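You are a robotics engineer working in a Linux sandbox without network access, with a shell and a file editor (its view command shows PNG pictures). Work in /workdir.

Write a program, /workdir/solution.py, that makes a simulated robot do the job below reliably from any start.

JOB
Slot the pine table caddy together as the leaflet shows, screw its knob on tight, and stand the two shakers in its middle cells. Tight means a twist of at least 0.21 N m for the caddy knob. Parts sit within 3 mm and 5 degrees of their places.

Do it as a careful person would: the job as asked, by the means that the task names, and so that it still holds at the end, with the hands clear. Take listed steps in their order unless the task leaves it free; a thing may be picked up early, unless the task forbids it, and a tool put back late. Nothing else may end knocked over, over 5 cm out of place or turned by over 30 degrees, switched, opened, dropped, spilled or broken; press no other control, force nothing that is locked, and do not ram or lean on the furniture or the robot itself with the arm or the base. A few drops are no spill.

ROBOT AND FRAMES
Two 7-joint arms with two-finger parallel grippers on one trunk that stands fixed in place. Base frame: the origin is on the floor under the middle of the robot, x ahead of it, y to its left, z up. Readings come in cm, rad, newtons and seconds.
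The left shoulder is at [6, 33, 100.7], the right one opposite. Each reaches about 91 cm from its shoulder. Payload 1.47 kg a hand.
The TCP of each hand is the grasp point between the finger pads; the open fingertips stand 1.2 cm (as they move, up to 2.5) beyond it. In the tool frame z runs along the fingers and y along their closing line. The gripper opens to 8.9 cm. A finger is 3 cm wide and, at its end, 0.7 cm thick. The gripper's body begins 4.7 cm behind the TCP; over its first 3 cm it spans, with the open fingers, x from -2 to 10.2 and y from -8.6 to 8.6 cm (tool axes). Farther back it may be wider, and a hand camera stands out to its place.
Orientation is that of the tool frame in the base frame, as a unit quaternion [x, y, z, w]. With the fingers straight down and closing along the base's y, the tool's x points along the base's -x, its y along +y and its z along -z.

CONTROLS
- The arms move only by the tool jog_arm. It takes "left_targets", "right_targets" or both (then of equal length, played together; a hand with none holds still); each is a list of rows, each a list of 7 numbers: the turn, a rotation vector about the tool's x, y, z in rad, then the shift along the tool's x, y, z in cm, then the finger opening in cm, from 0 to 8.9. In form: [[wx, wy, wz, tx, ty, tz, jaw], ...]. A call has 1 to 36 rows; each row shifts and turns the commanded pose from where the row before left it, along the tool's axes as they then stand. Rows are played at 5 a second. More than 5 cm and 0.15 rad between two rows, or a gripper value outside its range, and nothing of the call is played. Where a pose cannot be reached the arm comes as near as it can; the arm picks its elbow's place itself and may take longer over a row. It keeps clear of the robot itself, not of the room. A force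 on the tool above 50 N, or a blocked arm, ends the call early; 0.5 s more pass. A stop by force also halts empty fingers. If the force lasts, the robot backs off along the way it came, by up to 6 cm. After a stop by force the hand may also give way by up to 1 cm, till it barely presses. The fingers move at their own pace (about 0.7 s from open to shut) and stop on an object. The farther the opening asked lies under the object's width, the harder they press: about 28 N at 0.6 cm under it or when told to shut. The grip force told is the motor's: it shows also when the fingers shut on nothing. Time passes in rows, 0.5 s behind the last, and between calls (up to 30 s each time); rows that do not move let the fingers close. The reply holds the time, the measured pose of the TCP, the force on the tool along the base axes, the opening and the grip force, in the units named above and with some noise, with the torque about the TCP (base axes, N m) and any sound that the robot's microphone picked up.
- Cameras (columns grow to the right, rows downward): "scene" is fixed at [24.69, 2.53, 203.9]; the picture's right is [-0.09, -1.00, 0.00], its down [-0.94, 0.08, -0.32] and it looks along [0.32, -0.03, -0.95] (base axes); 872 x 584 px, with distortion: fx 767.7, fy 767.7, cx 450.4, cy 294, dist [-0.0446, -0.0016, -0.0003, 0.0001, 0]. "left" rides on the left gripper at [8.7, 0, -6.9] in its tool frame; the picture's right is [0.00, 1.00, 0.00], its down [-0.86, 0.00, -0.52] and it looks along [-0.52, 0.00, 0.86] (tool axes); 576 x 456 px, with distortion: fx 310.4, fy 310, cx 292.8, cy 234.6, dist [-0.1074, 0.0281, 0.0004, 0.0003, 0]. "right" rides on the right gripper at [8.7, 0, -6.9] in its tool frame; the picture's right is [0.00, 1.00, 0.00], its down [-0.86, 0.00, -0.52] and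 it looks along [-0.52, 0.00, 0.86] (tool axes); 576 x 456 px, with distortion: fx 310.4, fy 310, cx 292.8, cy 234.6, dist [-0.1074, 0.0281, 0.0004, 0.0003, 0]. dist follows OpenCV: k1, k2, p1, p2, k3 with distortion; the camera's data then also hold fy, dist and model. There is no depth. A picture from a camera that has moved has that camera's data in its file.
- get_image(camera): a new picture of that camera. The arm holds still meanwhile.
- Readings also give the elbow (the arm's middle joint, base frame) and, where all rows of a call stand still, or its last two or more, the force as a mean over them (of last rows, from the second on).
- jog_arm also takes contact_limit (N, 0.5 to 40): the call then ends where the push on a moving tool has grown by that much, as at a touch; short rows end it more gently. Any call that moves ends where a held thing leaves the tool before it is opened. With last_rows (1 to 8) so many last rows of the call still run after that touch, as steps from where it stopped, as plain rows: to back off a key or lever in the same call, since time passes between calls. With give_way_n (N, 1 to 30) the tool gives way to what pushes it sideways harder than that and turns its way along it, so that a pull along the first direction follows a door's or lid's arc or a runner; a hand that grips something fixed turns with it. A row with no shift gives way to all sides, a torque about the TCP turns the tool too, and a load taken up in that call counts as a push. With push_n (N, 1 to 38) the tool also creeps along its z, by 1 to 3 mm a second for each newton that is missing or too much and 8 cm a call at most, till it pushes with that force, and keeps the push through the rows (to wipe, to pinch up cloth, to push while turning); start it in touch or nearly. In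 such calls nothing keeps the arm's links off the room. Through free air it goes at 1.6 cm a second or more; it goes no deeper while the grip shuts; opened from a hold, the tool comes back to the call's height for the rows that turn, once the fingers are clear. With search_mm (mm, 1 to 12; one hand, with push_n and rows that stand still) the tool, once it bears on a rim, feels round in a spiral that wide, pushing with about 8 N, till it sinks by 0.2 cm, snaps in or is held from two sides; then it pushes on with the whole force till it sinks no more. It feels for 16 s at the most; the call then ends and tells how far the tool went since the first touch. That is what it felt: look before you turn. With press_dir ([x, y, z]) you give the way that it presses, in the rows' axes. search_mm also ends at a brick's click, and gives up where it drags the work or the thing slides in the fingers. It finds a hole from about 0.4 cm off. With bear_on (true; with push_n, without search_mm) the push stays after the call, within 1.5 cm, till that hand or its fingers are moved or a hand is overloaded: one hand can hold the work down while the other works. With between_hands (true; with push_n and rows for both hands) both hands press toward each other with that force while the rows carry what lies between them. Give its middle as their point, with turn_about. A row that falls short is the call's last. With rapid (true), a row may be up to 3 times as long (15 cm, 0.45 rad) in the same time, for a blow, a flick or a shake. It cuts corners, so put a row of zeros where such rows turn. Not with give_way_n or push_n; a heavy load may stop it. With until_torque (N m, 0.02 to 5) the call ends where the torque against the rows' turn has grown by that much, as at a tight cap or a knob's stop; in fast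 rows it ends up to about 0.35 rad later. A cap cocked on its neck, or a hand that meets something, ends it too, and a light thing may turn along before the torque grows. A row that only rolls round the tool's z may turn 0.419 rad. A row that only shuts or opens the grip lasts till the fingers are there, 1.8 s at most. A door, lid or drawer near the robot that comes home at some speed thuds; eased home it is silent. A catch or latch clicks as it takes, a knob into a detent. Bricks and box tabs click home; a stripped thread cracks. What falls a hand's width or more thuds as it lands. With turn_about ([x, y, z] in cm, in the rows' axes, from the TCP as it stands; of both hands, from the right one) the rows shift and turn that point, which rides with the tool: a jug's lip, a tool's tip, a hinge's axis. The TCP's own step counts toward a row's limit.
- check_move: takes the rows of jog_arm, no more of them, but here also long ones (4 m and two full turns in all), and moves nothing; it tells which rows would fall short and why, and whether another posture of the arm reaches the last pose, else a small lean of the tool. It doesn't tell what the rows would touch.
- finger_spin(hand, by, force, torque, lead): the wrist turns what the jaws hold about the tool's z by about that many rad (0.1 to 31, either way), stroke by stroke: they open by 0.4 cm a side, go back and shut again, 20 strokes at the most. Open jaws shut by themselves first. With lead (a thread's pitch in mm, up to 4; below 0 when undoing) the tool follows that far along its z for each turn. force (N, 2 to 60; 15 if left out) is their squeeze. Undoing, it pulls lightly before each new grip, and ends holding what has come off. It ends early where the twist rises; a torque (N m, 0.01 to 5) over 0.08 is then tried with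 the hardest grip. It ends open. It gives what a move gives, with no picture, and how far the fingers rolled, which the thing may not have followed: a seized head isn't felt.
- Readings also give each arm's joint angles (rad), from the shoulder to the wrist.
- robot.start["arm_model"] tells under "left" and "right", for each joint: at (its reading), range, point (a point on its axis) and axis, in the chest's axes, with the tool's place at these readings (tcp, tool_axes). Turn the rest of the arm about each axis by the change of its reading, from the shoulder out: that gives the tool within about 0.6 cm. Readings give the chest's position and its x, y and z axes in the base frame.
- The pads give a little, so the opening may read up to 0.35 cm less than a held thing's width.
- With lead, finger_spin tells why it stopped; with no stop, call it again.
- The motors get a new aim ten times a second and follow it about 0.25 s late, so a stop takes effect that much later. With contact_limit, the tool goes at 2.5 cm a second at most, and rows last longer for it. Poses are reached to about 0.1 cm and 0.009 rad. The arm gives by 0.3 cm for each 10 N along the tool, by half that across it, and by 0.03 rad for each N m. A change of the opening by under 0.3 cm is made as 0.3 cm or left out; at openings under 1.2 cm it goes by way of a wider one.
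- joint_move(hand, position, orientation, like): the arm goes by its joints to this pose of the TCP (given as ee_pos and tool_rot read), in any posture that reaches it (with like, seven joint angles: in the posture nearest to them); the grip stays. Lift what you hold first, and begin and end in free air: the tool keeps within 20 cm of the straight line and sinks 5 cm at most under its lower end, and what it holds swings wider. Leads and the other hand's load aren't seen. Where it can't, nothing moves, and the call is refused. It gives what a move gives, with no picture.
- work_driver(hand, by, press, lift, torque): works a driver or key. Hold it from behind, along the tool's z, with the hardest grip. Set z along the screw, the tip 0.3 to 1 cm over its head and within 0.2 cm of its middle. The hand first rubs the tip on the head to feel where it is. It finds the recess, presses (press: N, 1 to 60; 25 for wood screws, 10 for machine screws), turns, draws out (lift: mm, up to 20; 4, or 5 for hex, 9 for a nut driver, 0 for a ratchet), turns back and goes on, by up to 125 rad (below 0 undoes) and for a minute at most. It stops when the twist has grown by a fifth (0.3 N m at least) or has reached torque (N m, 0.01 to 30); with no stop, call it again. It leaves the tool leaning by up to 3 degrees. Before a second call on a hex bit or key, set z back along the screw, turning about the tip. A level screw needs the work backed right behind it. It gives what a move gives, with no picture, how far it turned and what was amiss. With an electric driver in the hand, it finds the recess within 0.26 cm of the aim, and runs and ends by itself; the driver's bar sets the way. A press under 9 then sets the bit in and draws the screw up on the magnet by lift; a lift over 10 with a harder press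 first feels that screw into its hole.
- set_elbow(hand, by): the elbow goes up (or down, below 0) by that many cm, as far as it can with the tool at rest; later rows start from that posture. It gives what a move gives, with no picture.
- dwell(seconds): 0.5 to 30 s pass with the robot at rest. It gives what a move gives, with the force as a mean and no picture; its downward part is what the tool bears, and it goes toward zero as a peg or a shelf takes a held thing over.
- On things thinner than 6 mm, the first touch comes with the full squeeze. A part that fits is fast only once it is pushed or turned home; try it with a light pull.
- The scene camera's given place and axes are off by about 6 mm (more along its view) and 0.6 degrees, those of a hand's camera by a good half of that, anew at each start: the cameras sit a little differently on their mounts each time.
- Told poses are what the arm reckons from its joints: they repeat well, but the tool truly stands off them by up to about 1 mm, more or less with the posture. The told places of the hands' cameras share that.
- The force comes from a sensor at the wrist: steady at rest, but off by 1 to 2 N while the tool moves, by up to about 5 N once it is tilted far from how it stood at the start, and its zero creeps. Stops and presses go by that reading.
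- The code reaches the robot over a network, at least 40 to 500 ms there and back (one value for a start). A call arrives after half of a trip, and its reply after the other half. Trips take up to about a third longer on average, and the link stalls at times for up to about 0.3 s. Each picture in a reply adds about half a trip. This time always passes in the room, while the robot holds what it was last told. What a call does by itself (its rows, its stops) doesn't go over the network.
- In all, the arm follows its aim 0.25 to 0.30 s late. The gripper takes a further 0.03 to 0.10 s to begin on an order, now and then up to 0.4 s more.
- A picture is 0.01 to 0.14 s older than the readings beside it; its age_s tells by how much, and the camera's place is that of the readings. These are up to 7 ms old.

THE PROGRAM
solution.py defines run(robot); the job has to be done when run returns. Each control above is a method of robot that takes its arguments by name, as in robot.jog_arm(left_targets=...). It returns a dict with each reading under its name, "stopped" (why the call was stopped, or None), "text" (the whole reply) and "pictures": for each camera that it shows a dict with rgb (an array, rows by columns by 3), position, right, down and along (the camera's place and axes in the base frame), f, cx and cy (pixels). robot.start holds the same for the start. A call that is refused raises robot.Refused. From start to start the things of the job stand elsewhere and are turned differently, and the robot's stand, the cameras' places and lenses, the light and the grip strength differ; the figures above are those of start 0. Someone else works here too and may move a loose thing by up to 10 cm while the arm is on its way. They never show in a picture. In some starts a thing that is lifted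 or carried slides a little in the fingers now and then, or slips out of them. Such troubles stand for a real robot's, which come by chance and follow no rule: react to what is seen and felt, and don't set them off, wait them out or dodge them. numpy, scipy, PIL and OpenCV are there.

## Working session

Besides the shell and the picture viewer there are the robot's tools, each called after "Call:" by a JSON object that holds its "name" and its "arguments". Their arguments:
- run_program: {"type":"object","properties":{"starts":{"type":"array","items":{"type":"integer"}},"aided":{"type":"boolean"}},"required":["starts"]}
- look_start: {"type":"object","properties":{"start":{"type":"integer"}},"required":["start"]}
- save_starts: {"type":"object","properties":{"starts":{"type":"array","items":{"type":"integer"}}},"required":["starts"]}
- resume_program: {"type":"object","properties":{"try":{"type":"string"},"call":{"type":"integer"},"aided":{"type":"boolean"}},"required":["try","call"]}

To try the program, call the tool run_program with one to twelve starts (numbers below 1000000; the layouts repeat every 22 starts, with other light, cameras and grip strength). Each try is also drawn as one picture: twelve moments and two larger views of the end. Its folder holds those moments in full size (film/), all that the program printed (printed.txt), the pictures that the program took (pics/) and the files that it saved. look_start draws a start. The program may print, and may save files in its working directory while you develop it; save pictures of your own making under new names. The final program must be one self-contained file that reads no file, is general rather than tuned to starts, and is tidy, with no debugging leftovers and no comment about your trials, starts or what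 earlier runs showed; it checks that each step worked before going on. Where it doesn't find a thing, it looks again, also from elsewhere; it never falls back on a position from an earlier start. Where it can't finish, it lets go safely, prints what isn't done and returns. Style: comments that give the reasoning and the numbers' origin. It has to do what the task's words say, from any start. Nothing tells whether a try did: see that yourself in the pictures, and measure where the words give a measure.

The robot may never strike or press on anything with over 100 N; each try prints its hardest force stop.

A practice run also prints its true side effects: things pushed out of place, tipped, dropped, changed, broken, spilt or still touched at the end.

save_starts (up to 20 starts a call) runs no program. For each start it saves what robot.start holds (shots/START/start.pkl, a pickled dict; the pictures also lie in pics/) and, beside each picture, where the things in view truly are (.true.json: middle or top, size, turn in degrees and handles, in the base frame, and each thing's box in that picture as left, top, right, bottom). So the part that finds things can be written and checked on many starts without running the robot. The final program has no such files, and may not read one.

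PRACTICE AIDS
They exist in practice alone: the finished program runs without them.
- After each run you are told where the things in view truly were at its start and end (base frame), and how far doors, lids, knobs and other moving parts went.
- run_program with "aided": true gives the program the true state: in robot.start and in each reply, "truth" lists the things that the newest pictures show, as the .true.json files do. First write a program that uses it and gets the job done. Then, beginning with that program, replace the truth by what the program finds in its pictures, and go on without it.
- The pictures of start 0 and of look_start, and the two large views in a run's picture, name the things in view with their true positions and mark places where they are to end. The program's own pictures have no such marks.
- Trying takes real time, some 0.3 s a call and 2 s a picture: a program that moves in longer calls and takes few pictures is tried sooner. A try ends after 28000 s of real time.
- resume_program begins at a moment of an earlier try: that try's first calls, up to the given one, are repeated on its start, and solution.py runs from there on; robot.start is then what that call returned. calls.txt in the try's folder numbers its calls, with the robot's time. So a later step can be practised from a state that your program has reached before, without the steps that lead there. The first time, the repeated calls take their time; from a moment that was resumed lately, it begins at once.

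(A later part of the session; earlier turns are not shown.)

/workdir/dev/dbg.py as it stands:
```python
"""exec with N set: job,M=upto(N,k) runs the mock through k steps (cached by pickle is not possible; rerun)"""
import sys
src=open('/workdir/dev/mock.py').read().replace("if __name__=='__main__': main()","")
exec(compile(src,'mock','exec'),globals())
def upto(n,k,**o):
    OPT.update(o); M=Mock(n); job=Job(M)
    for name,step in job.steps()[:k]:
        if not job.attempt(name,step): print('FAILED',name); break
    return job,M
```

```bash
cd /workdir; cp -r src /tmp/src_030; cat /tmp/inv.py; head -30 /tmp/inv_a.txt; sed -n 1955,2010p solution.py; grep -n "inv.py" -r /tmp/bash_jobs.*/*/cmd* 2>/dev/null | tail -5; nproc
```

```text
import sys
exec(open('/workdir/dev/dbg.py').read())
ts=Job.take_stock
def take_stock(self):
    ts(self); sc=self.scene
    bad=[b.name for b in (sc.floor,sc.long_rack,sc.short_rack,sc.knob,*sc.shakers,*sc.boards) if b not in sc.known]
    print('   stock', 'MISSING %s'%bad if bad else 'ok', 'DUP' if len(set(sc.known))!=len(sc.known) else '')
Job.take_stock=take_stock
main()
   MOVED side rail [-5.2   0.07  0.  ]
15 find the parts OK t 47 calls 22 pics 10 cpu 22 
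   SLIP salt shaker
   fell to mat [ -8.98 -21.08   4.8 ] axes up [-0.  0.  1.]
lay the caddy floor ready: the shaker slipped out of the fingers
   stock ok 
   SLIP knob
   fell to mat [ 1.17 29.05  1.88] axes up [-0.78 -0.62  0.07]
lay the caddy floor ready: the knob slipped out of the fingers
   stock ok 
   set down caddy floor [61.7  -5.4  74.65] drop -0.05 lean 0.1
15 lay the caddy floor ready OK t 138 calls 74 pics 23 cpu 78 [61.73 -5.34 74.62]
slot in side rail 1: the side rail stops 0.9 cm above its place
   stock ok 
slot in side rail 1: the side rail stops 0.9 cm above its place
   stock ok 
slot in side rail 1: the side rail stops 0.9 cm above its place
   stock ok 
slot in side rail 1: the side rail stops 0.9 cm above its place
   stock ok 
slot in side rail 1: the side rail stops 0.9 cm above its place
   stock ok 
slot in side rail 1: the side rail stops 0.9 cm above its place
   stock ok 
slot in side rail 1: the side rail stops 0.9 cm above its place
15 slot in side rail 1 FAILED t 1105 calls 837 pics 134 cpu 266 
   let fall side rail
15 END torque 0.00 t 1127 jm 9 in caddy 0 [array([19.  , -1.58, -0.  ]), array([36.09, -0.93, -1.2 ])]
    def lose(self, body):
        self.scene.forget(body)
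        body.put(body.world())
        body.home, self.scene.missed[body] = None, [body.middle()]
        self.fallen.add(body)

    def take_stock(self):
        """Look over the whole table, and find what isn't where it was."""
        scene = self.scene
        views = self.overview([(-9, 19, 43), (-9, -22, 43)])
        if not views:
            raise NoWay("no hand can get over the table to look")
        racks = [rack for rack in (scene.long_rack, scene.short_rack) if scene.family(rack)[1:]]
        things = [scene.floor, *racks, *scene.shakers, scene.knob, *scene.boards]
        loose = [b for b in things if b.parent is None]
        unseen = [b for b in loose if b in scene.known and not self.sees(b, views)]
        for rack in scene.long_rack, scene.short_rack:  # an empty one only has to be kept clear of
            if rack not in racks:
                self.sees(rack, views)
        # What has fallen comes first, as it may hide something that hasn't moved at all.
        for body in sorted(loose, key=lambda b: (b not in self.fallen, b in unseen)):
            group, points = scene.family(body), body.world().out(body.balls[:, :3])
            shown = max(view.shows(points, scene.besides(group)).mean() for view in views)
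            missing, unseen = body in unseen, [b for b in unseen if b is not body]
            if missing and shown < 0.4:     # it is only out of sight
                scene.known = scene.besides(group) + group
            elif body not in scene.known or missing and not self.sees(body, views):
                for other in unseen:    # until their turn, they mustn't mislead the search
                    if is_turned(other) and not self.sees(other, views):
                        scene.forget(other)
                self.locate(body, views)
        self.doubtful.clear()

    def survey(self):
        """Find the cutting board and the kit, and calibrate both hand cameras on them."""
        # Once calibrated, all parts score over 0.6; in a rack that is a notch off, about 0.5.
        scene, needed = self.scene, 0.56 - 0.04 * self.failures
        # From 43 cm up, two pictures cover all of the table that the arms can work on.
        for x, y in ((60, 6), (56, -6), (56, 18)):
            for arm in self.arms:
                arm.swing_to(camera_pose(vec(x, y + 22 * arm.sign, 75), 0, 0, 43))
            views = [arm.look() for arm in self.arms]
            if scene.find_mat(views) and all(
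                    scene.find(b, views) for b in (scene.floor, scene.long_rack, scene.short_rack)):
                break
        else:
            raise Trouble("the cutting board with the kit on it is nowhere to be seen")
        # Tilting and rolling a hand tells its camera's error from that of the things' places.
        for arm in self.arms:
            self.withdraw(arm.other)
            toward = arm.azimuth(scene.floor.t)
            place = scene.floor.t + spin(toward) @ vec(-14, 0, 21.5)
            poses = [Frame(place + 3 * EZ * bool(roll),
                           tool_axes(toward, tilt * DEG) @ spin(roll * DEG))
                     for tilt, roll in ((22, 80), (12, 0), (22, -80))]
            _, aslant = self.vantage(arm, scene.floor.t, (30, 25, 35), 30)
2
```

```bash
cd /workdir; cat dev/batch.sh; sed -n 1,400p dev/mock.py
```

```text
#!/bin/bash
# dev/batch.sh TAG "starts" opts...   -> /tmp/mock/TAG_N.txt
t=$1; s=$2; shift 2; mkdir -p /tmp/mock; cd /workdir
echo $s | tr ' ' '\n' | xargs -P 2 -I{} sh -c "timeout 900 python dev/mock.py {} $* > /tmp/mock/${t}_{}.txt 2>&1"
for n in $s; do grep -v -E ' OK t|^   (seated|set down|travel|touch|joint_move)' /tmp/mock/${t}_$n.txt | cut -c1-200 | head -14; done
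"""offline mock: python dev/mock.py START [slip=N] [move=name] [slide=N] [pics=1] [upto=k] [v=1]"""
import sys,glob,json,pickle,time,os
os.environ['OMP_NUM_THREADS']=os.environ['OPENBLAS_NUM_THREADS']='1'
for f in sorted(glob.glob('/workdir/src/[1-9]*.py')): exec(compile(open(f).read(),f,'exec'))
cv2.setNumThreads(1); np.set_printoptions(precision=2,suppress=True,linewidth=170)
OPT=dict(a.split('=') for a in sys.argv[2:] if '=' in a)
COL={'caddy floor':(205,133,66),'side rail':(200,140,75),'cross board':(215,183,128),'middle rail':(140,76,40),'cutting board':(150,186,158),'long rack':(200,200,200),'short rack':(200,200,200),'hand':(35,35,38)}
def convex(shape,name):
    if isinstance(shape,Prism): return [(n,o,shape.low,shape.high,COL[name]) for n,o in shape.solids]
    out=[]; c=circle(20)
    for h0,h1,r0,r1 in zip(shape.h,shape.h[1:],shape.r,shape.r[1:]):
        if h1-h0<.05: continue
        k=(r1-r0)/(h1-h0); n=np.c_[c,np.full(20,-k)]; o=np.full(20,r0-k*h0); s=norm(n,axis=1); r=max(r0,r1,.4*(name=='middle rail'))
        if name=='middle rail': n,o,s,h1=np.c_[c,np.zeros(20)],np.full(20,.4),np.ones(20),h1+.005
        col={'knob':(200,150,35) if h1<2 else (130,70,42),'salt shaker':(235,235,235) if h1<8.1 else (150,150,152),'pepper shaker':(45,45,42) if h1<8.1 else (150,150,152),'middle rail':(40,25,15)}.get(name,(170,170,170))
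        out.append((np.vstack([n/s[:,None],EZ,-EZ]),np.r_[o/s,h1,-h0],vec(-r,-r,h0),vec(r,r,h1),col))
    return out
def inside(b,p):
    p=b.world().into(p); return np.any([((p@n.T-o)<0).all(1) for s in b.shapes for n,o,*_ in convex(s,b.name)],0)
exec(open('/workdir/dev/phys.py').read())
class Refused(Exception): pass
class Mock:
    Refused=Refused
    def __init__(s,n):
        s.start=pickle.load(open(f'/workdir/shots/{n%22}/start.pkl','rb')); s.rng=rng=np.random.default_rng(n); T={}
        for f in glob.glob(f'/workdir/shots/{n%22}/pics/*.true.json')+glob.glob(f'/workdir/shots/{n%22+22}/pics/*scene.true.json'):
            for t in json.load(open(f))['things']: T.setdefault(t['name'],t)
        W=s.W=Scene(); W.shakers[0].name,W.shakers[1].name='salt shaker','pepper shaker'; m=T['middle rail']; R=spin(wrap(m['yaw']*DEG,np.pi)); W.mat.put(Frame(np.r_[m['centre'][:2],74.7]-R@vec(0,32,0),R))
        W.long_rack.put(W.mat@Frame((0,26,0))); W.short_rack.put(W.mat@Frame((5.5,-25.2,0)))
        t=T['caddy floor']; W.floor.put(Frame((*t['centre'][:2],74.7),spin(t['yaw']*DEG)))
        W.known=[W.mat,W.floor,W.long_rack,W.short_rack,*W.boards]
        for b,nm in ((W.knob,'caddy knob'),(W.shakers[0],'salt shaker'),(W.shakers[1],'pepper shaker')):
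            t=T[nm]; c=np.array(t['centre'])
            if t['tilt']<5: b.put(Frame(c-EZ*4.8))
            else:
                y=t['yaw']*DEG
                if t['tilt']>95 and (W.support(c+spin(y)@EX*3)>W.support(c-spin(y)@EX*3)): y+=np.pi
                elif t['tilt']<95 and (n//22+n)%2: y+=np.pi
                b.put(Frame(c*[1,1,0],spin(y))@lying(b,74.7)); W.lay(b)
            W.known.append(b)
        s.A={h:Arm(s,h) for h in ('left','right')}; s.t=0; s.calls=0; s.lifts=0; s.turned=0; s.warned={}; s.npic=0; s.slip=None
        for a in s.A.values():
            a.cmd=a.tool.world(); a.fix=a.links(a.q)[0].inverse()@a.tool; a.err=Frame(rng.normal(0,.3,3),rot(rng.normal(0,.005,3))); a.bias=rng.normal(0,.03,3); a.B=rng.normal(0,.04,(3,7)); a.true=Frame(a.tool.t,a.tool.R); a.body=None
        p=s.start['pictures']['left']; s.K={k:p[k] for k in ('f','fy','cx','cy','dist')}
        u,v=np.meshgrid(np.arange(576.),np.arange(456.)); K=np.array([[p['f'],0,p['cx']],[0,p['fy'],p['cy']],[0,0,1]])
        xy=cv2.undistortPoints(np.stack([u,v],-1).reshape(-1,1,2),K,np.array(p['dist'])).reshape(456,576,2); s.rays=np.dstack([xy,u*0+1]).astype('f4')
        s.cam=Frame((8.67,0,-6.99),np.array([EY,(-.856,0,-.5169),(-.5169,0,.856)]).T); s.cache={}
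    def warn(s,k,m):
        if s.calls>s.warned.get(k,-9)+1: print('   !! call',s.calls,k,m)
        s.warned[k]=s.calls
    def reply(s,stopped=None):
        s.calls+=1; s.t+=.8; d={'stopped':stopped,'time':s.t,'text':''}
        for h,a in s.A.items(): d.update({h+'_ee_pos':a.tool.t.tolist(),h+'_tool_rot':Rotation.from_matrix(a.tool.R).as_quat().tolist(),h+'_joint angles':a.q.tolist(),h+'_finger_gap':a.gap,h+'_wrist_force':[0,0,0],h+'_torque':[0,0,0]})
        return d
    def ik(s,a,pose,it=6):
        q=a.q.copy()
        for i in range(it):
            now,ax,pt=a.links(q); J=np.c_[np.cross(ax,now.t-pt),ax].T; now=now@a.fix; e=np.r_[pose.t-now.t,30*rotvec(pose.R@now.R.T)]; J[3:]*=30
            if norm(e)<.01: break
            P=J.T@np.linalg.inv(J@J.T+.5*np.eye(6)); d=P@e
            q=np.clip(q+d*min(1,.3/max(abs(d).max(),1e-9)),*a.limits); q[3]=max(q[3],.45)
        s.setq(a,q)
    def setq(s,a,q): a.q=q; a.tool.put(a.links(q)[0]@a.fix); a.true.put(a.tool.moved(a.bias+a.B@np.sin(q)))
    def seats(s,b):
        F=FLOOR_THICK; P={'side rail':[((0,y,F-1),0) for y in (-6.8,6.8)],'cross board':[((x,0,F),np.pi/2) for x in CROSS_AT],'middle rail':[((0,0,F),0)],'knob':[((0,0,9.2-min(s.turned,37.7)/62.8),0)],'caddy floor':[]}.get(b.name,[((0,y,F),0) for y in (-3.55,3.55)])
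        for t,y in P:
            seat=s.W.floor.world()@Frame(t,spin(y)); w=b.world(); e=(w.t-seat.t); L=0 if is_turned(b) else b.high[0]
            if w.R[:,0]@seat.R[:,0]<0: seat=seat@Frame(R=spin(np.pi))
            lat=max(abs(seat.into(w.out((x,0,0)))-(x,0,0))[:2].max() for x in (-L,L))
            if lat<(.8 if 'shaker' in b.name else .17) and lean(b)<6*DEG: return seat,lat,e[2]
    def contact(s,a):
        W=s.W; fam=W.family(a.body) if a.body else []
        hb=a.true.carry(hand_balls(round(a.gap,1)))
        for b in W.besides(fam+[getattr(a,'fixed',None)]):
            d=(b.distance(hb[:,:3])-hb[:,3]).min()
            if d<-.1: return f'{a.side} hand in {b.name} {d:.2f}'
        if (hb[:,2]-hb[:,3]).min()<73.5: return 'hand in table'
        if a.body:
            st=s.seats(a.body)
            if st: return 'seated' if st[2]<0 else None
            lb=a.body.world().carry(a.body.balls)
            if is_turned(a.body) and stands(a.body): lb=a.body.world().carry(np.vstack([a.body.balls[2:],np.c_[circle(8),np.zeros((8,2))]]))
            for b in W.besides(fam):
                d=(b.distance(lb[:,:3])-lb[:,3]).min()
                if d<(-.25 if 'rack' in b.name else -.03): return f'{a.body.name} in {b.name} {d:.2f}'
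            if (lb[:,2]-lb[:,3]).min()<73.47: return 'load in table'
    def fall(s,b,slip=False):
        W=s.W; st=s.seats(b); w=b.world()
        if st and st[2]<(1.5 if not slip else .5):
            if not(b is W.knob and s.turned): print('   seated',b.name,'lateral %.2f high %.2f lean %.1f'%(st[1],st[2],lean(b)/DEG))
            b.put(Frame(np.r_[w.t[:2],st[0].t[2]]) if 'shaker' in b.name else st[0],W.floor); return
        if slip and b is not W.floor:
            drop(W,b,s.vel+s.rng.normal(0,3,3),s.rng.normal(0,1,3)); m=W.mat.into(b.middle()); print('   fell to mat',m,'axes up',b.R[2]); b.fell=True
            if m[0]<-20 or m[0]>17: print('   !! off the table')
            return
        if is_turned(b) and not stands(b):
            b.put(Frame(np.r_[b.middle()[:2],0],spin(heading(w.R[:,2])))@lying(b,74.7)); W.lay(b); return
        if not is_turned(b) and b is not W.floor: print('   let fall',b.name); drop(W,b,np.zeros(3),s.rng.normal(0,.3,3)); return
        z=W.support(w.t) if b is not W.floor else 74.7; print('   set down',b.name,w.t,'drop %.2f lean %.1f'%(w.t[2]-z,lean(b)/DEG)); b.put(Frame(np.r_[w.t[:2],z],swing(w.R[:,2],EZ)@w.R))
    def fingers(s,a,jaw):
        if a.body or getattr(a,'fixed',None):
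            if jaw>a.gap:
                s.slip=None
                b,a.body,a.fixed,a.gap=a.body,None,None,jaw; o=s.A['left' if a.side=='right' else 'right']
                if b and getattr(o,'fixed',None) is b: o.body,o.fixed,o.way=b,None,9; b.put(b.world(),o.true)
                elif b: s.fall(b)
            return
        if jaw<a.gap:
            ys=np.arange(-a.gap/2,a.gap/2,.02); tip=fingertip(max(jaw,2) if jaw else 2)
            for b in s.W.known[1:]:
                if norm(b.middle()-a.true.t)>16: continue
                P=np.array([(x,y,tip-z) for x in (-1.3,0,1.3) for z in (.1,.6,1.2,2) for y in ys]) if not 'rack' in b.name else np.zeros((1,3))+99
                for dx in ((0,) if b is not s.W.floor else (0,.3,-.3,.6,-.6)):
                    y=P[inside(b,a.true.out(P+(dx,0,0))),1]
                    if len(y): break
                if len(y) and np.ptp(y)>jaw:
                    if np.ptp(y)>6.5 and jaw==0:
                        tip=fingertip(np.ptp(y)); 
                    a.gap=np.ptp(y); mid=(y.max()+y.min())/2
                    if abs(mid)>.25: print('   grasp off centre',b.name,round(mid,2))
                    if b.parent is s.W.floor and (not is_turned(b) or b is s.W.knob) or any(o.body is b for o in s.A.values()): a.fixed=b; return
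                    b.put(b.world(),a.true); b.t[1]-=mid; a.body=b; s.lifts+=1; a.z0=a.true.t[2]; a.way=0
                    if str(s.lifts) in OPT.get('slip','').split(','): s.slip=float(OPT.get('after',12))
                    if OPT.get('slip','') and any(k in b.name for k in OPT['slip'].split(',')+['']*(OPT['slip']=='all')) and not hasattr(b,'fell'): s.slip=s.rng.uniform(4,45)
                    if str(s.lifts) in OPT.get('slide','').split(',') or OPT.get('slide')=='all': a.slide=True
                    return
        a.gap=jaw
    def jog_arm(s,left_targets=None,right_targets=None,contact_limit=None,until_torque=None,push_n=None):
        a=s.A['left' if left_targets else 'right']; o=s.A['right' if left_targets else 'left']; rows=left_targets or right_targets; stop=None
        if not 1<=len(rows)<=36: raise Refused('rows')
        for r in rows:
            roll=abs(r[0])+abs(r[1])<1e-9
            if norm(r[:3])>(.419 if roll else .15) or norm(r[3:6])>5 or not 0<=r[6]<=8.9: raise Refused(f'row {np.array(r)}')
        if push_n and a.gap==0:
            t0=a.cmd.t.copy(); b=min(s.W.boards,key=lambda b:b.distance(a.true.out([2.4*EZ]))[0])
            for r in rows: a.cmd=a.cmd@Frame(r[3:6],rot(r[:3])); s.ik(a,a.cmd)
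            b.put(b.world().moved((a.cmd.t-t0)*[1,1,0]+.05*EZ)); drop(s.W,b,np.zeros(3),np.zeros(3)); print('   DRAGGED',b.name,(a.cmd.t-t0)[:2].round(0),b.R[2]); return s.reply()
        for r in rows:
            r=np.array(r); s.fingers(a,r[6]); s.t+=.2; n=int(norm(r[3:6])/(.05 if contact_limit else 1.5))+1; c0=a.cmd; c1=c0@Frame(r[3:6],rot(r[:3]))
            if getattr(a,'fixed',None) is s.W.knob and r[2]:
                s.turned+=r[2]; s.W.knob.t[2]=9.2-min(s.turned,37.7)/62.8; s.torque=max(0,s.turned-37.7)*.24
                if until_torque and s.torque>until_torque: s.turned+=r[2]*.5; stop='the torque grew by the amount asked'
            for k in range(1,n+1 if np.any(r[:6]) else 0):
                a.cmd=c0.toward(c1,k/n); s.ik(a,a.cmd); c=s.contact(a)
                if a.body: a.way+=norm(r[3:6])/n
                if a.body and getattr(a,'slide',0) and a.way>10:
                    a.slide=False; a.body.put(a.true@(Frame((.1,0,.3),rot(EY*5*DEG)) if is_turned(a.body) else Frame(a.true.R.T@EZ*-s.rng.uniform(.3,1.5),rot(EY*s.rng.uniform(-6,6)*DEG*(a.body is not s.W.floor))))@a.true.inverse()@a.body.world(),a.true); print('   SLIDE',a.body.name)
                if a.body and s.slip and a.way>s.slip:
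                    s.vel=(c1.t-c0.t)/.2; b,a.body,a.gap,s.slip=a.body,None,0,None; print('   SLIP',b.name); s.fall(b,True); stop='the held thing left the tool'; break
                if c and contact_limit: stop='the force on the tool changed by as much as was asked'; OPT.get('v') and print('   touch',c); break
                if c and not(c=='seated' or a.body and a.way<1): s.warn('HIT',c)
                d=between(a.balls(),o.balls())
                if d<.5: s.warn('ARMS',d)
                for b in s.W.known:
                    if b.name==OPT.get('move','').replace('_',' ') and norm(b.middle()-a.true.t)<15:
                        OPT['move']=''; t=b.t.copy()
                        for _ in range(99):
                            b.t=t+spin(s.rng.uniform(0,7))@EX*s.rng.uniform(4,10)
                            if s.W.clearance(b.carry(b.balls),s.W.family(b)+[s.W.mat])>.5 and s.W.clearance(b.carry(b.balls),s.W.family(b))>-.7 and s.W.support(b.middle())==s.W.support(b.middle()-b.t+t): break
                        print('   MOVED',b.name,b.t-t)
            if stop: a.cmd=a.tool.world(); break
        if not a.at(a.cmd): s.warn('SHORT',(a.side,a.tool.apart(a.cmd),a.q)); a.cmd=a.tool.world(); stop='fell short'
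        return s.reply(stop)
    def joint_move(s,hand,position,orientation,like=None):
        a=s.A[hand]; a.cmd=Frame(position,Rotation.from_quat(orientation).as_matrix())
        if like is None: raise Refused('no like')
        q0=a.q.copy(); p0=a.tool.t.copy()
        for u in np.linspace(0,1,15):
            s.setq(a,q0+u*(like-q0)); c=s.contact(a); c and s.warn('HIT jm',c); d=between(*[x.balls() for x in s.A.values()]); d<.5 and s.warn('ARMS jm',d)
            v=a.tool.t-p0; w=unit(a.cmd.t-p0); dev=norm(v-w*np.clip(v@w,0,norm(a.cmd.t-p0)))
            if dev>20 or a.tool.t[2]<min(p0[2],a.cmd.t[2])-5: s.warn('JM path',(dev,a.tool.t))
        s.jm=getattr(s,'jm',0)+1
        s.setq(a,np.array(like)); s.ik(a,a.cmd,20); s.t+=3; OPT.get('v') and print('   joint_move',hand); return s.reply()
    def dwell(s,seconds): s.t+=seconds; return s.reply()
    def get_image(s,camera):
        a=s.A[camera]; C=a.true@s.cam@a.err; told=a.tool@s.cam
        pic=dict(s.K,position=told.t,right=told.R[:,0],down=told.R[:,1],along=told.R[:,2],rgb=np.zeros((456,576,3))); V=View.__new__(View); V.focal=vec(s.K['f'],s.K['fy']); V.centre=vec(s.K['cx'],s.K['cy']); V.dist=s.K['dist']; V.camera=lambda:C
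        img=np.zeros((456,576,3),'f4')+(170,131,82); Z=np.full((456,576),1e9,'f4'); light=unit(vec(-.35,.5,1))
        for b in s.W.known+[Body('hand',hand_shapes(round(x.gap,1)),x.true.t,x.true.R) for x in s.A.values()]:
            w=b.world(); eye=w.into(C.t); M=(w.R.T@C.R).astype('f4')
            for sh in b.shapes:
                if id(sh) not in s.cache: s.cache[id(sh),b.name]=s.cache.get((id(sh),b.name)) or convex(sh,b.name)
                for n,o,lo,hi,col in s.cache[id(sh),b.name]:
                    P=w.out(np.array(list(itertools.product(*[np.linspace(x,y,4) for x,y in zip(lo,hi)])))); P=P[C.into(P)[:,2]>.3]
                    if not len(P): continue
                    uv=V.project(P); (u0,v0),(u1,v1)=np.clip(uv.min(0)-4,0,(576,456)).astype(int),np.clip(uv.max(0)+5,0,(576,456)).astype(int)
                    if u1<=u0 or v1<=v0: continue
                    ray=s.rays[v0:v1,u0:u1]; room=o-n@eye; enter=np.zeros(ray.shape[:2],'f4'); leave=enter+1e8; k=np.zeros(enter.shape,'u1')
                    for j,(nn,rm) in enumerate(zip((n@M).astype('f4'),room.astype('f4'))):
                        rate=ray@nn+1e-9; t=rm/rate; up=(rate<0)&(t>enter); enter[up]=t[up]; k[up]=j; np.minimum(leave,t,out=leave,where=rate>0)
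                    hit=(enter<leave)&(enter>0)&(enter<Z[v0:v1,u0:u1]); c=(.6+.4*(n@w.R.T@light))[k[hit]][:,None]*col
                    if b is s.W.floor and sh is b.shapes[0]:
                        p=np.abs(eye+(ray[hit]@M.T)*enter[hit][:,None]); c[(abs(p[:,0]-6.8)<1.525)&(abs(p[:,1]-6.8)<.475)]=(45,28,15)
                    Z[v0:v1,u0:u1][hit]=enter[hit]; img[v0:v1,u0:u1][hit]=c
        pic['rgb']=np.clip(cv2.GaussianBlur(img,(0,0),.7)+s.rng.standard_normal(img.shape,'f4')*2,0,255).astype('u1'); s.npic+=1
        if OPT.get('pics'): os.makedirs('/tmp/mp',exist_ok=True); cv2.imwrite('/tmp/mp/%03d_%s.png'%(s.calls,camera),pic['rgb'][...,::-1])
        s.reply(); s.t-=.4; return {'pictures':{camera:pic}}
def main():
    if OPT.get('sol'):
        G={}; exec(compile(open('/workdir/solution.py').read(),'solution.py','exec'),G); os.chdir('/tmp'); return G['run'](Mock(int(sys.argv[1])))
    n=int(sys.argv[1]); M=Mock(n); t0=time.time(); job=Job(M)
    if OPT.get('v'):
        tr=job.travel
        def travel(arm,goal,jaw=None): print('   travel',M.calls,arm.side,goal.t,'twist %.0f tilt %.0f'%(arm.twist(goal)/DEG,angle_between(goal.R[:,2],-EZ)/DEG),arm.held and arm.held.name); tr(arm,goal,jaw)
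        job.travel=travel
    for k,(name,step) in enumerate(job.steps()[:int(OPT.get('upto',99))]):
        ok=job.attempt(name,step); print(n,name,'OK' if ok else 'FAILED','t %.0f calls %d pics %d cpu %.0f'%(M.t,M.calls,M.npic,time.time()-t0),job.site.world().t if k==1 and ok else '',flush=True)
        if not ok: break
    job.finish(); print(n,'END torque %.2f'%getattr(M,'torque',0),'t %.0f jm %d'%(M.t,M.jm),'in caddy',len(M.W.family(M.W.floor))-1,[M.W.floor.into(b.world().t) for b in M.W.shakers])
if __name__=='__main__': main()
```

Call:
{"name": "run_program", "arguments": {"starts": [171,172,173,174,175,176,177,178,179,180,181,191]}}

```text
start 171: the program ran to its end; ended at 948 s after 412 calls; force stops 0; side effects: none; picture: runs/030_start171/film.png
truly, at the start (base frame, cm): caddy floor middle [74.8, 14.3, 79.7], turned -7.0 degrees; side rail middle [71.1, 35.2, 78.0], turned -2.0 degrees; side rail middle [70.9, 29.2, 78.0], turned -2.0 degrees; cross board middle [75.0, -8.4, 78.2], turned -2.0 degrees; cross board middle [74.8, -13.6, 78.2], turned -2.0 degrees; cross board middle [74.6, -18.8, 78.2], turned -2.0 degrees; cross board middle [74.4, -24.0, 78.2], turned -2.0 degrees; middle rail middle [71.3, 41.2, 78.8], turned -2.0 degrees; salt shaker middle [60.8, 0.3, 79.5], turned 65.0 degrees; pepper shaker middle [77.0, -33.1, 78.3], turned 103.0 degrees; caddy knob middle [58.3, 19.7, 76.1], turned 57.0 degrees
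truly, at the end (base frame, cm): caddy floor middle [62.5, 7.9, 79.7], turned -92.0 degrees; side rail middle [55.7, 8.2, 77.9], turned -92.0 degrees; side rail middle [69.3, 7.7, 77.9], turned -92.0 degrees; cross board middle [62.9, 18.1, 79.1], turned -2.0 degrees; cross board middle [62.6, 11.4, 79.1], turned -2.0 degrees; cross board middle [62.4, 4.5, 79.1], turned -2.0 degrees; cross board middle [62.1, -2.2, 79.1], turned -2.0 degrees; middle rail middle [62.5, 7.9, 79.7], turned -92.0 degrees; salt shaker middle [66.0, 7.8, 80.9], turned 99.0 degrees; pepper shaker middle [59.0, 8.2, 80.9], turned 117.0 degrees; caddy knob middle [62.5, 7.9, 86.9], turned 50.0 degrees; long board rack middle [71.1, 35.2, 75.7], turned -92.0 degrees
stand shaker 1 in its cell: the shaker doesn't sit in its place
stand shaker 1 in its cell: the shaker doesn't sit in its place
The caddy is done.

start 172: the program ran to its end; ended at 760 s after 342 calls; force stops 0; side effects: none; picture: runs/030_start172/film.png
truly, at the start (base frame, cm): caddy floor middle [65.3, 3.2, 79.7], turned -1.0 degrees; side rail middle [71.1, 34.1, 78.0], turned -2.0 degrees; side rail middle [70.9, 28.1, 78.0], turned -2.0 degrees; cross board middle [75.0, -9.5, 78.2], turned -2.0 degrees; cross board middle [74.8, -14.7, 78.2], turned -2.0 degrees; cross board middle [74.6, -19.9, 78.2], turned -2.0 degrees; cross board middle [74.4, -25.1, 78.2], turned -2.0 degrees; middle rail middle [71.3, 40.1, 78.8], turned -2.0 degrees; salt shaker middle [59.4, -11.5, 79.5], turned -92.0 degrees; pepper shaker middle [54.1, -20.5, 79.5], turned -145.0 degrees; caddy knob middle [61.9, -26.9, 76.1], turned 9.0 degrees
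truly, at the end (base frame, cm): caddy floor middle [62.8, 7.8, 79.7], turned 88.0 degrees; side rail middle [56.0, 8.1, 77.9], turned -92.0 degrees; side rail middle [69.6, 7.6, 77.9], turned -92.0 degrees; cross board middle [63.2, 18.0, 79.1], turned -2.0 degrees; cross board middle [63.0, 11.2, 79.1], turned -2.0 degrees; cross board middle [62.7, 4.5, 79.1], turned -2.0 degrees; cross board middle [62.4, -2.3, 79.1], turned -2.0 degrees; middle rail middle [62.9, 7.8, 79.7], turned -92.0 degrees; salt shaker middle [66.4, 7.8, 80.9], turned -54.0 degrees; pepper shaker middle [59.4, 7.9, 80.9], turned 172.0 degrees; caddy knob middle [62.8, 7.8, 86.9], turned -74.0 degrees; long board rack middle [71.1, 34.1, 75.7], turned -92.0 degrees
The caddy is done.

start 173: the program ran to its end; ended at 655 s after 347 calls; force stops 0; side effects: none; picture: runs/030_start173/film.png
truly, at the start (base frame, cm): caddy floor middle [74.0, 9.0, 79.7], turned -90.0 degrees; side rail middle [69.0, 35.0, 78.0], turned 0.0 degrees; side rail middle [69.0, 29.0, 78.0], turned 0.0 degrees; cross board middle [74.5, -8.4, 78.2], turned 0.0 degrees; cross board middle [74.5, -13.6, 78.2], turned 0.0 degrees; cross board middle [74.5, -18.8, 78.2], turned 0.0 degrees; cross board middle [74.5, -24.0, 78.2], turned 0.0 degrees; middle rail middle [69.0, 41.0, 78.8], turned 0.0 degrees; salt shaker middle [59.9, -6.2, 79.5], turned 47.0 degrees; pepper shaker middle [53.4, -22.6, 79.5], turned -137.0 degrees; caddy knob middle [57.8, 23.2, 76.1], turned -96.0 degrees
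truly, at the end (base frame, cm): caddy floor middle [61.6, 10.1, 79.7], turned -90.0 degrees; side rail middle [54.8, 10.1, 77.9], turned -90.0 degrees; side rail middle [68.4, 10.1, 77.9], turned -90.0 degrees; cross board middle [61.7, 20.3, 79.1], turned 0.0 degrees; cross board middle [61.6, 13.5, 79.1], turned 0.0 degrees; cross board middle [61.6, 6.7, 79.1], turned 0.0 degrees; cross board middle [61.5, -0.1, 79.1], turned 0.0 degrees; middle rail middle [61.6, 10.1, 79.7], turned -91.0 degrees; salt shaker middle [65.2, 10.1, 80.9], turned 107.0 degrees; pepper shaker middle [58.1, 10.2, 80.9], turned -179.0 degrees; caddy knob middle [61.6, 10.1, 86.9], turned 55.0 degrees; long board rack middle [69.0, 35.0, 75.7], turned -90.0 degrees
The caddy is done.

start 174: the program ran to its end; ended at 787 s after 349 calls; force stops 0; side effects: none; picture: runs/030_start174/film.png
truly, at the start (base frame, cm): caddy floor middle [65.5, 9.0, 79.7], turned -12.0 degrees; side rail middle [69.2, 34.8, 78.0], turned 0.0 degrees; side rail middle [69.2, 28.8, 78.0], turned 0.0 degrees; cross board middle [74.5, -8.6, 78.2], turned 0.0 degrees; cross board middle [74.4, -13.8, 78.2], turned 0.0 degrees; cross board middle [74.4, -19.0, 78.2], turned 0.0 degrees; cross board middle [74.4, -24.2, 78.2], turned 0.0 degrees; middle rail middle [69.2, 40.8, 78.8], turned 0.0 degrees; salt shaker middle [61.4, -11.3, 79.5], turned -94.0 degrees; pepper shaker middle [53.3, -25.7, 79.5], turned -125.0 degrees; caddy knob middle [56.7, 25.0, 76.1], turned 0.0 degrees; short board rack middle [74.4, -16.4, 75.7], turned -90.0 degrees
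truly, at the end (base frame, cm): caddy floor middle [61.8, 8.3, 79.7], turned -91.0 degrees; side rail middle [55.0, 8.4, 77.9], turned -90.0 degrees; side rail middle [68.6, 8.3, 77.9], turned -90.0 degrees; cross board middle [61.9, 18.5, 79.1], turned 0.0 degrees; cross board middle [61.8, 11.7, 79.1], turned 0.0 degrees; cross board middle [61.7, 4.9, 79.1], turned -1.0 degrees; cross board middle [61.8, -1.9, 79.1], turned 0.0 degrees; middle rail middle [61.8, 8.3, 79.7], turned -90.0 degrees; salt shaker middle [65.3, 8.3, 80.9], turned -44.0 degrees; pepper shaker middle [58.4, 8.3, 80.9], turned -166.0 degrees; caddy knob middle [61.8, 8.3, 86.9], turned -96.0 degrees; long board rack middle [69.2, 34.9, 75.7], turned -90.0 degrees
The caddy is done.

start 175: the program ran to its end; ended at 759 s after 347 calls; force stops 0; side effects: none; picture: runs/030_start175/film.png
truly, at the start (base frame, cm): caddy floor middle [74.4, 9.9, 79.7], turned 6.0 degrees; side rail middle [68.3, 35.5, 78.0], turned 0.0 degrees; side rail middle [68.3, 29.5, 78.0], turned 0.0 degrees; cross board middle [73.6, -7.9, 78.2], turned 0.0 degrees; cross board middle [73.6, -13.1, 78.2], turned 0.0 degrees; cross board middle [73.6, -18.3, 78.2], turned 0.0 degrees; cross board middle [73.6, -23.5, 78.2], turned 0.0 degrees; middle rail middle [68.3, 41.5, 78.8], turned 0.0 degrees; salt shaker middle [59.3, -3.9, 79.5], turned 171.0 degrees; pepper shaker middle [57.1, -25.8, 79.5], turned 12.0 degrees; caddy knob middle [53.0, -20.0, 76.1], turned 174.0 degrees
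truly, at the end (base frame, cm): caddy floor middle [61.0, 8.2, 79.7], turned 90.0 degrees; side rail middle [54.2, 8.1, 77.9], turned -90.0 degrees; side rail middle [67.8, 8.2, 77.9], turned -90.0 degrees; cross board middle [61.0, 18.4, 79.1], turned 0.0 degrees; cross board middle [61.1, 11.6, 79.1], turned 0.0 degrees; cross board middle [61.1, 4.8, 79.1], turned 0.0 degrees; cross board middle [61.0, -2.0, 79.1], turned 0.0 degrees; middle rail middle [61.1, 8.2, 79.7], turned -90.0 degrees; salt shaker middle [64.5, 8.2, 80.9], turned -149.0 degrees; pepper shaker middle [57.5, 8.2, 80.9], turned 32.0 degrees; caddy knob middle [61.0, 8.2, 86.9], turned -98.0 degrees; long board rack middle [68.3, 35.5, 75.7], turned -90.0 degrees
The caddy is done.

start 176: the program ran to its end; ended at 927 s after 420 calls; force stops 0; side effects: none; picture: runs/030_start176/film.png
truly, at the start (base frame, cm): caddy floor middle [73.5, 6.7, 79.7], turned -21.0 degrees; side rail middle [70.1, 30.4, 78.0], turned -1.0 degrees; side rail middle [70.0, 24.4, 78.0], turned -1.0 degrees; cross board middle [75.0, -13.1, 78.2], turned -1.0 degrees; cross board middle [74.9, -18.3, 78.2], turned -1.0 degrees; cross board middle [74.8, -23.5, 78.2], turned -1.0 degrees; cross board middle [74.7, -28.7, 78.2], turned -1.0 degrees; middle rail middle [70.2, 36.4, 78.8], turned -1.0 degrees; salt shaker middle [58.6, -11.6, 79.5], turned 143.0 degrees; pepper shaker middle [70.2, -37.5, 78.3], turned 163.0 degrees; caddy knob middle [52.9, 15.2, 75.5], turned 176.0 degrees
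truly, at the end (base frame, cm): caddy floor middle [62.6, 8.4, 79.7], turned -92.0 degrees; side rail middle [55.8, 8.6, 77.9], turned -92.0 degrees; side rail middle [69.4, 8.2, 77.9], turned -92.0 degrees; cross board middle [63.0, 18.6, 79.1], turned -2.0 degrees; cross board middle [62.7, 11.8, 79.1], turned -2.0 degrees; cross board middle [62.4, 5.0, 79.1], turned -2.0 degrees; cross board middle [62.2, -1.8, 79.1], turned -2.0 degrees; middle rail middle [62.6, 8.4, 79.7], turned -92.0 degrees; salt shaker middle [66.0, 8.2, 80.9], turned -170.0 degrees; pepper shaker middle [59.1, 8.5, 80.9], turned 146.0 degrees; caddy knob middle [62.6, 8.4, 86.9], turned -110.0 degrees; long board rack middle [70.1, 30.4, 75.7], turned -91.0 degrees
screw the knob tight: the knob doesn't get tight
The caddy is done.

start 177: the program ran to its end; ended at 773 s after 375 calls; force stops 0; side effects: none; picture: runs/030_start177/film.png
truly, at the start (base frame, cm): caddy floor middle [71.9, 3.8, 79.7], turned 85.0 degrees; side rail middle [69.5, 27.6, 78.0], turned 0.0 degrees; side rail middle [69.6, 21.6, 78.0], turned 0.0 degrees; cross board middle [75.4, -15.7, 78.2], turned 0.0 degrees; cross board middle [75.4, -20.9, 78.2], turned 0.0 degrees; cross board middle [75.5, -26.1, 78.2], turned 0.0 degrees; cross board middle [75.5, -31.3, 78.2], turned 0.0 degrees; middle rail middle [69.5, 33.6, 78.8], turned 0.0 degrees; salt shaker middle [63.3, -14.8, 79.5], turned 9.0 degrees; pepper shaker middle [68.2, -43.0, 75.4], turned -152.0 degrees; caddy knob middle [50.6, -10.6, 74.9], turned -158.0 degrees
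truly, at the end (base frame, cm): caddy floor middle [63.3, 6.1, 79.7], turned 90.0 degrees; side rail middle [56.5, 6.1, 77.9], turned -89.0 degrees; side rail middle [70.1, 6.2, 77.9], turned -89.0 degrees; cross board middle [63.2, 16.4, 79.1], turned 1.0 degrees; cross board middle [63.2, 9.6, 79.1], turned 1.0 degrees; cross board middle [63.3, 2.8, 79.1], turned 1.0 degrees; cross board middle [63.4, -4.0, 79.1], turned 0.0 degrees; middle rail middle [63.3, 6.1, 79.7], turned -89.0 degrees; salt shaker middle [66.8, 6.2, 80.9], turned 57.0 degrees; pepper shaker middle [59.8, 6.1, 80.9], turned 37.0 degrees; caddy knob middle [63.3, 6.1, 86.9], turned -81.0 degrees; long board rack middle [69.5, 27.6, 75.7], turned -89.0 degrees; short board rack middle [75.4, -23.6, 75.7], turned -89.0 degrees
The caddy is done.

start 178: the program ran to its end; ended at 736 s after 377 calls; force stops 0; side effects: none; picture: runs/030_start178/film.png
truly, at the start (base frame, cm): caddy floor middle [64.4, 13.8, 79.7], turned 172.0 degrees; side rail middle [69.8, 33.7, 78.0], turned -1.0 degrees; side rail middle [69.7, 27.7, 78.0], turned -1.0 degrees; cross board middle [74.8, -9.8, 78.2], turned -1.0 degrees; cross board middle [74.8, -15.0, 78.2], turned -1.0 degrees; cross board middle [74.7, -20.2, 78.2], turned -1.0 degrees; cross board middle [74.6, -25.4, 78.2], turned -1.0 degrees; middle rail middle [69.9, 39.7, 78.8], turned -1.0 degrees; salt shaker middle [61.0, -0.8, 79.5], turned -84.0 degrees; pepper shaker middle [61.0, -14.0, 79.5], turned -178.0 degrees; caddy knob middle [52.6, -4.3, 75.5], turned 147.0 degrees
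truly, at the end (base frame, cm): caddy floor middle [62.2, 8.1, 79.7], turned 89.0 degrees; side rail middle [55.4, 8.2, 77.9], turned -91.0 degrees; side rail middle [69.0, 8.1, 77.9], turned -91.0 degrees; cross board middle [62.3, 18.4, 79.1], turned -1.0 degrees; cross board middle [62.2, 11.6, 79.1], turned -1.0 degrees; cross board middle [62.1, 4.8, 79.1], turned -1.0 degrees; cross board middle [62.0, -2.0, 79.1], turned -1.0 degrees; middle rail middle [62.2, 8.1, 79.7], turned -91.0 degrees; salt shaker middle [65.7, 8.1, 80.9], turned -55.0 degrees; pepper shaker middle [58.7, 8.2, 80.9], turned 141.0 degrees; caddy knob middle [62.2, 8.1, 86.9], turned -91.0 degrees; long board rack middle [69.8, 33.7, 75.7], turned -91.0 degrees
The caddy is done.

start 179: the program ran to its end; ended at 713 s after 351 calls; force stops 0; side effects: none; picture: runs/030_start179/film.png
truly, at the start (base frame, cm): caddy floor middle [74.1, -0.4, 79.7], turned -90.0 degrees; side rail middle [69.1, 25.6, 78.0], turned 0.0 degrees; side rail middle [69.1, 19.6, 78.0], turned 0.0 degrees; cross board middle [74.6, -17.8, 78.2], turned 0.0 degrees; cross board middle [74.6, -23.0, 78.2], turned 0.0 degrees; cross board middle [74.6, -28.2, 78.2], turned 0.0 degrees; cross board middle [74.6, -33.4, 78.2], turned 0.0 degrees; middle rail middle [69.1, 31.6, 78.8], turned 0.0 degrees; salt shaker middle [60.1, -12.6, 79.5], turned 130.0 degrees; pepper shaker middle [56.0, -35.5, 79.5], turned 107.0 degrees; caddy knob middle [57.7, -27.0, 76.1], turned -4.0 degrees
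truly, at the end (base frame, cm): caddy floor middle [61.6, 4.1, 79.7], turned -90.0 degrees; side rail middle [54.8, 4.1, 77.9], turned -90.0 degrees; side rail middle [68.4, 4.1, 77.9], turned -90.0 degrees; cross board middle [61.6, 14.3, 79.1], turned 0.0 degrees; cross board middle [61.6, 7.5, 79.1], turned 0.0 degrees; cross board middle [61.6, 0.7, 79.1], turned 0.0 degrees; cross board middle [61.6, -6.1, 79.1], turned 0.0 degrees; middle rail middle [61.6, 4.1, 79.7], turned -90.0 degrees; salt shaker middle [65.1, 4.1, 80.9], turned 170.0 degrees; pepper shaker middle [58.0, 4.2, 80.9], turned 78.0 degrees; caddy knob middle [61.6, 4.1, 86.9], turned -115.0 degrees; long board rack middle [69.1, 25.6, 75.7], turned -90.0 degrees; short board rack middle [74.6, -25.6, 75.7], turned -90.0 degrees
lay the caddy floor ready: the caddy floor has been moved
The caddy is done.

start 180: the program ran to its end; ended at 799 s after 391 calls; force stops 0; side effects: none; picture: runs/030_start180/film.png
truly, at the start (base frame, cm): caddy floor middle [72.8, 7.3, 79.7], turned -90.0 degrees; side rail middle [67.7, 33.2, 78.0], turned 0.0 degrees; side rail middle [67.7, 27.2, 78.0], turned 0.0 degrees; cross board middle [73.3, -10.1, 78.2], turned 0.0 degrees; cross board middle [73.3, -15.3, 78.2], turned 0.0 degrees; cross board middle [73.3, -20.5, 78.2], turned 0.0 degrees; cross board middle [73.3, -25.7, 78.2], turned 0.0 degrees; middle rail middle [67.7, 39.2, 78.8], turned 0.0 degrees; salt shaker middle [58.7, -3.4, 79.5], turned 159.0 degrees; pepper shaker middle [58.9, -26.8, 79.5], turned -164.0 degrees; caddy knob middle [55.9, 11.9, 76.1], turned 155.0 degrees; green cutting board middle [67.8, 7.2, 74.1], turned -90.0 degrees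; long board rack middle [67.7, 33.2, 75.7], turned -90.0 degrees; short board rack middle [73.3, -17.9, 75.7], turned -90.0 degrees
truly, at the end (base frame, cm): caddy floor middle [60.6, 8.4, 79.7], turned -90.0 degrees; side rail middle [53.8, 8.4, 77.9], turned -90.0 degrees; side rail middle [67.4, 8.3, 77.9], turned -90.0 degrees; cross board middle [60.7, 18.5, 79.1], turned 0.0 degrees; cross board middle [60.6, 11.7, 79.1], turned 0.0 degrees; cross board middle [60.6, 4.9, 79.1], turned 0.0 degrees; cross board middle [60.6, -1.9, 79.1], turned 0.0 degrees; middle rail middle [60.6, 8.3, 79.7], turned -90.0 degrees; salt shaker middle [64.1, 8.3, 80.9], turned -151.0 degrees; pepper shaker middle [57.0, 8.2, 80.9], turned 168.0 degrees; caddy knob middle [60.6, 8.4, 86.9], turned 102.0 degrees; long board rack middle [67.7, 33.2, 75.7], turned -90.0 degrees
The caddy is done.

start 181: the program ran to its end; ended at 772 s after 370 calls; force stops 0; side effects: none; picture: runs/030_start181/film.png
truly, at the start (base frame, cm): caddy floor middle [75.2, 17.7, 79.7], turned -8.0 degrees; side rail middle [68.9, 38.8, 78.0], turned -1.0 degrees; side rail middle [68.8, 32.8, 78.0], turned -1.0 degrees; cross board middle [73.5, -4.7, 78.2], turned -1.0 degrees; cross board middle [73.4, -9.9, 78.2], turned -1.0 degrees; cross board middle [73.3, -15.1, 78.2], turned -1.0 degrees; cross board middle [73.2, -20.3, 78.2], turned -1.0 degrees; middle rail middle [69.0, 44.8, 78.8], turned -1.0 degrees; salt shaker middle [70.4, 3.3, 79.5], turned -150.0 degrees; pepper shaker middle [55.1, -0.9, 79.5], turned 167.0 degrees; caddy knob middle [51.9, -30.1, 74.9], turned -42.0 degrees
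truly, at the end (base frame, cm): caddy floor middle [61.0, 10.8, 79.7], turned -91.0 degrees; side rail middle [54.2, 10.9, 77.9], turned -91.0 degrees; side rail middle [67.8, 10.7, 77.9], turned -91.0 degrees; cross board middle [61.2, 21.0, 79.1], turned -1.0 degrees; cross board middle [61.1, 14.2, 79.1], turned -1.0 degrees; cross board middle [61.0, 7.4, 79.1], turned -1.0 degrees; cross board middle [60.8, 0.6, 79.1], turned -1.0 degrees; middle rail middle [61.0, 10.8, 79.7], turned -91.0 degrees; salt shaker middle [57.5, 10.9, 80.9], turned -151.0 degrees; pepper shaker middle [64.5, 10.7, 80.9], turned -145.0 degrees; caddy knob middle [61.0, 10.8, 86.9], turned -112.0 degrees; long board rack middle [68.9, 38.8, 75.7], turned -91.0 degrees
The caddy is done.

start 191: the program ran to its end; ended at 895 s after 386 calls; force stops 0; side effects: none; picture: runs/030_start191/film.png
truly, at the start (base frame, cm): caddy floor middle [74.2, -3.1, 79.7], turned -89.0 degrees; side rail middle [68.6, 22.8, 78.0], turned 1.0 degrees; side rail middle [68.7, 16.8, 78.0], turned 1.0 degrees; cross board middle [75.0, -20.4, 78.2], turned 1.0 degrees; cross board middle [75.1, -25.6, 78.2], turned 1.0 degrees; cross board middle [75.2, -30.8, 78.2], turned 1.0 degrees; cross board middle [75.3, -36.0, 78.2], turned 1.0 degrees; middle rail middle [68.5, 28.8, 78.8], turned 1.0 degrees; salt shaker middle [58.5, -18.0, 79.5], turned -137.0 degrees; pepper shaker middle [61.4, -41.5, 78.3], turned 4.0 degrees; caddy knob middle [55.4, -4.3, 76.1], turned 61.0 degrees; short board rack middle [75.2, -28.2, 75.7], turned -89.0 degrees
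truly, at the end (base frame, cm): caddy floor middle [61.8, -5.3, 79.7], turned -89.0 degrees; side rail middle [55.0, -5.5, 77.9], turned -89.0 degrees; side rail middle [68.6, -5.1, 77.9], turned -89.0 degrees; cross board middle [61.6, 4.9, 79.1], turned 1.0 degrees; cross board middle [61.7, -1.9, 79.1], turned 1.0 degrees; cross board middle [61.9, -8.7, 79.1], turned 1.0 degrees; cross board middle [62.0, -15.5, 79.1], turned 1.0 degrees; middle rail middle [61.8, -5.3, 79.7], turned -89.0 degrees; salt shaker middle [65.3, -5.3, 80.9], turned -157.0 degrees; pepper shaker middle [58.3, -5.5, 80.9], turned -5.0 degrees; caddy knob middle [61.8, -5.3, 86.9], turned 53.0 degrees; long board rack middle [68.6, 22.8, 75.7], turned -89.0 degrees; short board rack middle [75.2, -28.3, 75.7], turned -89.0 degrees
The caddy is done.
```

```bash
cd /workdir; for n in 171 176 179; do echo == $n; cat runs/030_start$n/printed.txt | cut -c1-300; ls runs/030_start$n; done; grep -n "def tighten" -A75 solution.py | head -150; grep -n "doesn't get tight" solution.py
```

```text
== 171
stand shaker 1 in its cell: the shaker doesn't sit in its place
stand shaker 1 in its cell: the shaker doesn't sit in its place
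The caddy is done.
calls.txt
film
film.png
pics
printed.txt
solution.py
== 176
screw the knob tight: the knob doesn't get tight
The caddy is done.
calls.txt
film
film.png
pics
printed.txt
solution.py
== 179
lay the caddy floor ready: the caddy floor has been moved
The caddy is done.
calls.txt
film
film.png
pics
printed.txt
solution.py
2990:    def tighten_knob(self):
2991-        scene, knob = self.scene, self.scene.knob
2992-        if not knob.home:
2993-            self.place_knob()
2994-        arm, grip, first, last = self.plan_screwing()
2995-        self.withdraw(arm)
2996-        self.hold_caddy(arm.other, grip)
2997-        height = 6.1 + knob.t[2]
2998-        hover = Frame(scene.floor.out(EZ * (height + 5)), tool_axes(first))
2999-        self.travel(arm, arm.leaned(hover), OPEN)
3000-        if not self.sees(scene.floor, [arm.look()]):
3001-            raise Trouble("the caddy isn't where it was")
3002-        start = Frame(scene.floor.out(EZ * height), tool_axes(first))
3003-        arm.jaw = 5.0
3004-        arm.go(arm.path(arm.tool.world(), start.moved(3 * EZ)))
3005-        if arm.feel(start, 6, 0.5, 0.2) > 0.3:
3006-            raise Trouble("the turning hand met the knob too soon")
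3007-        # The thread is six turns long. A push sets it in; quick strokes end as the twist rises.
3008-        total, stopped = self.stroke(arm, start, first - last, 0.3, push_n=5)
3009-        while not stopped and total < 10 * 2 * np.pi:
3010-            turned, stopped = self.stroke(arm, start, first - last, 0.36, until_torque=0.2)
3011-            total += max(turned, 0.5)
3012-        # The reading at rest relaxes, so tight means: a fresh grip meets that twist again at once.
3013-        tight = False
3014-        for _ in range(6 if stopped else 0):
3015-            turned, stopped = self.stroke(arm, start, 1.5, 0.1, until_torque=TIGHT)
3016-            tight = stopped and turned < 0.4
3017-            if tight:
3018-                break
3019-        self.let_go_of_all()
3020-        seat = Frame(EZ * (FLOOR_THICK + scene.middle_rail.high[2]), parent=scene.floor)
3021-        knob.put(seat.world(), scene.floor)
3022-        if not tight:
3023-            raise Trouble("the knob doesn't get tight")
3024-        if not self.verify(arm, knob, seat):
3025-            raise Trouble("the knob doesn't sit on the middle rail")
3026-
3027-    # -- the whole
3028-
3029-    def steps(self):
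3030-        partial = functools.partial
3031-        return [("find the parts", self.survey),
3032-                ("lay the caddy floor ready", self.place_floor),
3033-                *[(f"slot in side rail {k + 1}", self.place_side_rail) for k in range(2)],
3034-                *[(f"slot in cross board {k + 1}", partial(self.place_cross_board, k))
3035-                  for k in range(4)],
3036-                ("slot in the middle rail", self.place_middle_rail),
3037-                ("put the knob on the post", self.place_knob),
3038-                ("screw the knob tight", self.tighten_knob),
3039-                *[(f"stand shaker {k + 1} in its cell", partial(self.place_shaker, k))
3040-                  for k in range(2)],
3041-                ("see that shaker 1 has stayed in place", partial(self.place_shaker, 0))]
3042-
3043-    def attempt(self, name, step):
3044-        """Do a step; after trouble, get clear, take stock and try again."""
3045-        self.failures, self.shunned = 0, []
3046-        for count in range(7):
3047-            try:
3048-                if count and step != self.survey:
3049-                    self.regroup()
3050-                step()
3051-                return True
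3052-            except Dropped as slip:
3053-                self.lose(slip.body)
3054-                print(f"{name}: {slip}")
3055-            except Trouble as trouble:
3056-                self.failures += 1
3057-                print(f"{name}: {trouble}")
3058-        return False
3059-
3060-    def finish(self):
3061-        """Put back what is still held, and take the hands away."""
3062-        for arm in self.arms:
3063-            with contextlib.suppress(Trouble):
3064-                if arm.held:
3065-                    self.travel(arm, arm.leaned(arm.taken_at.moved(3.5 * EZ)))
3023:            raise Trouble("the knob doesn't get tight")
```

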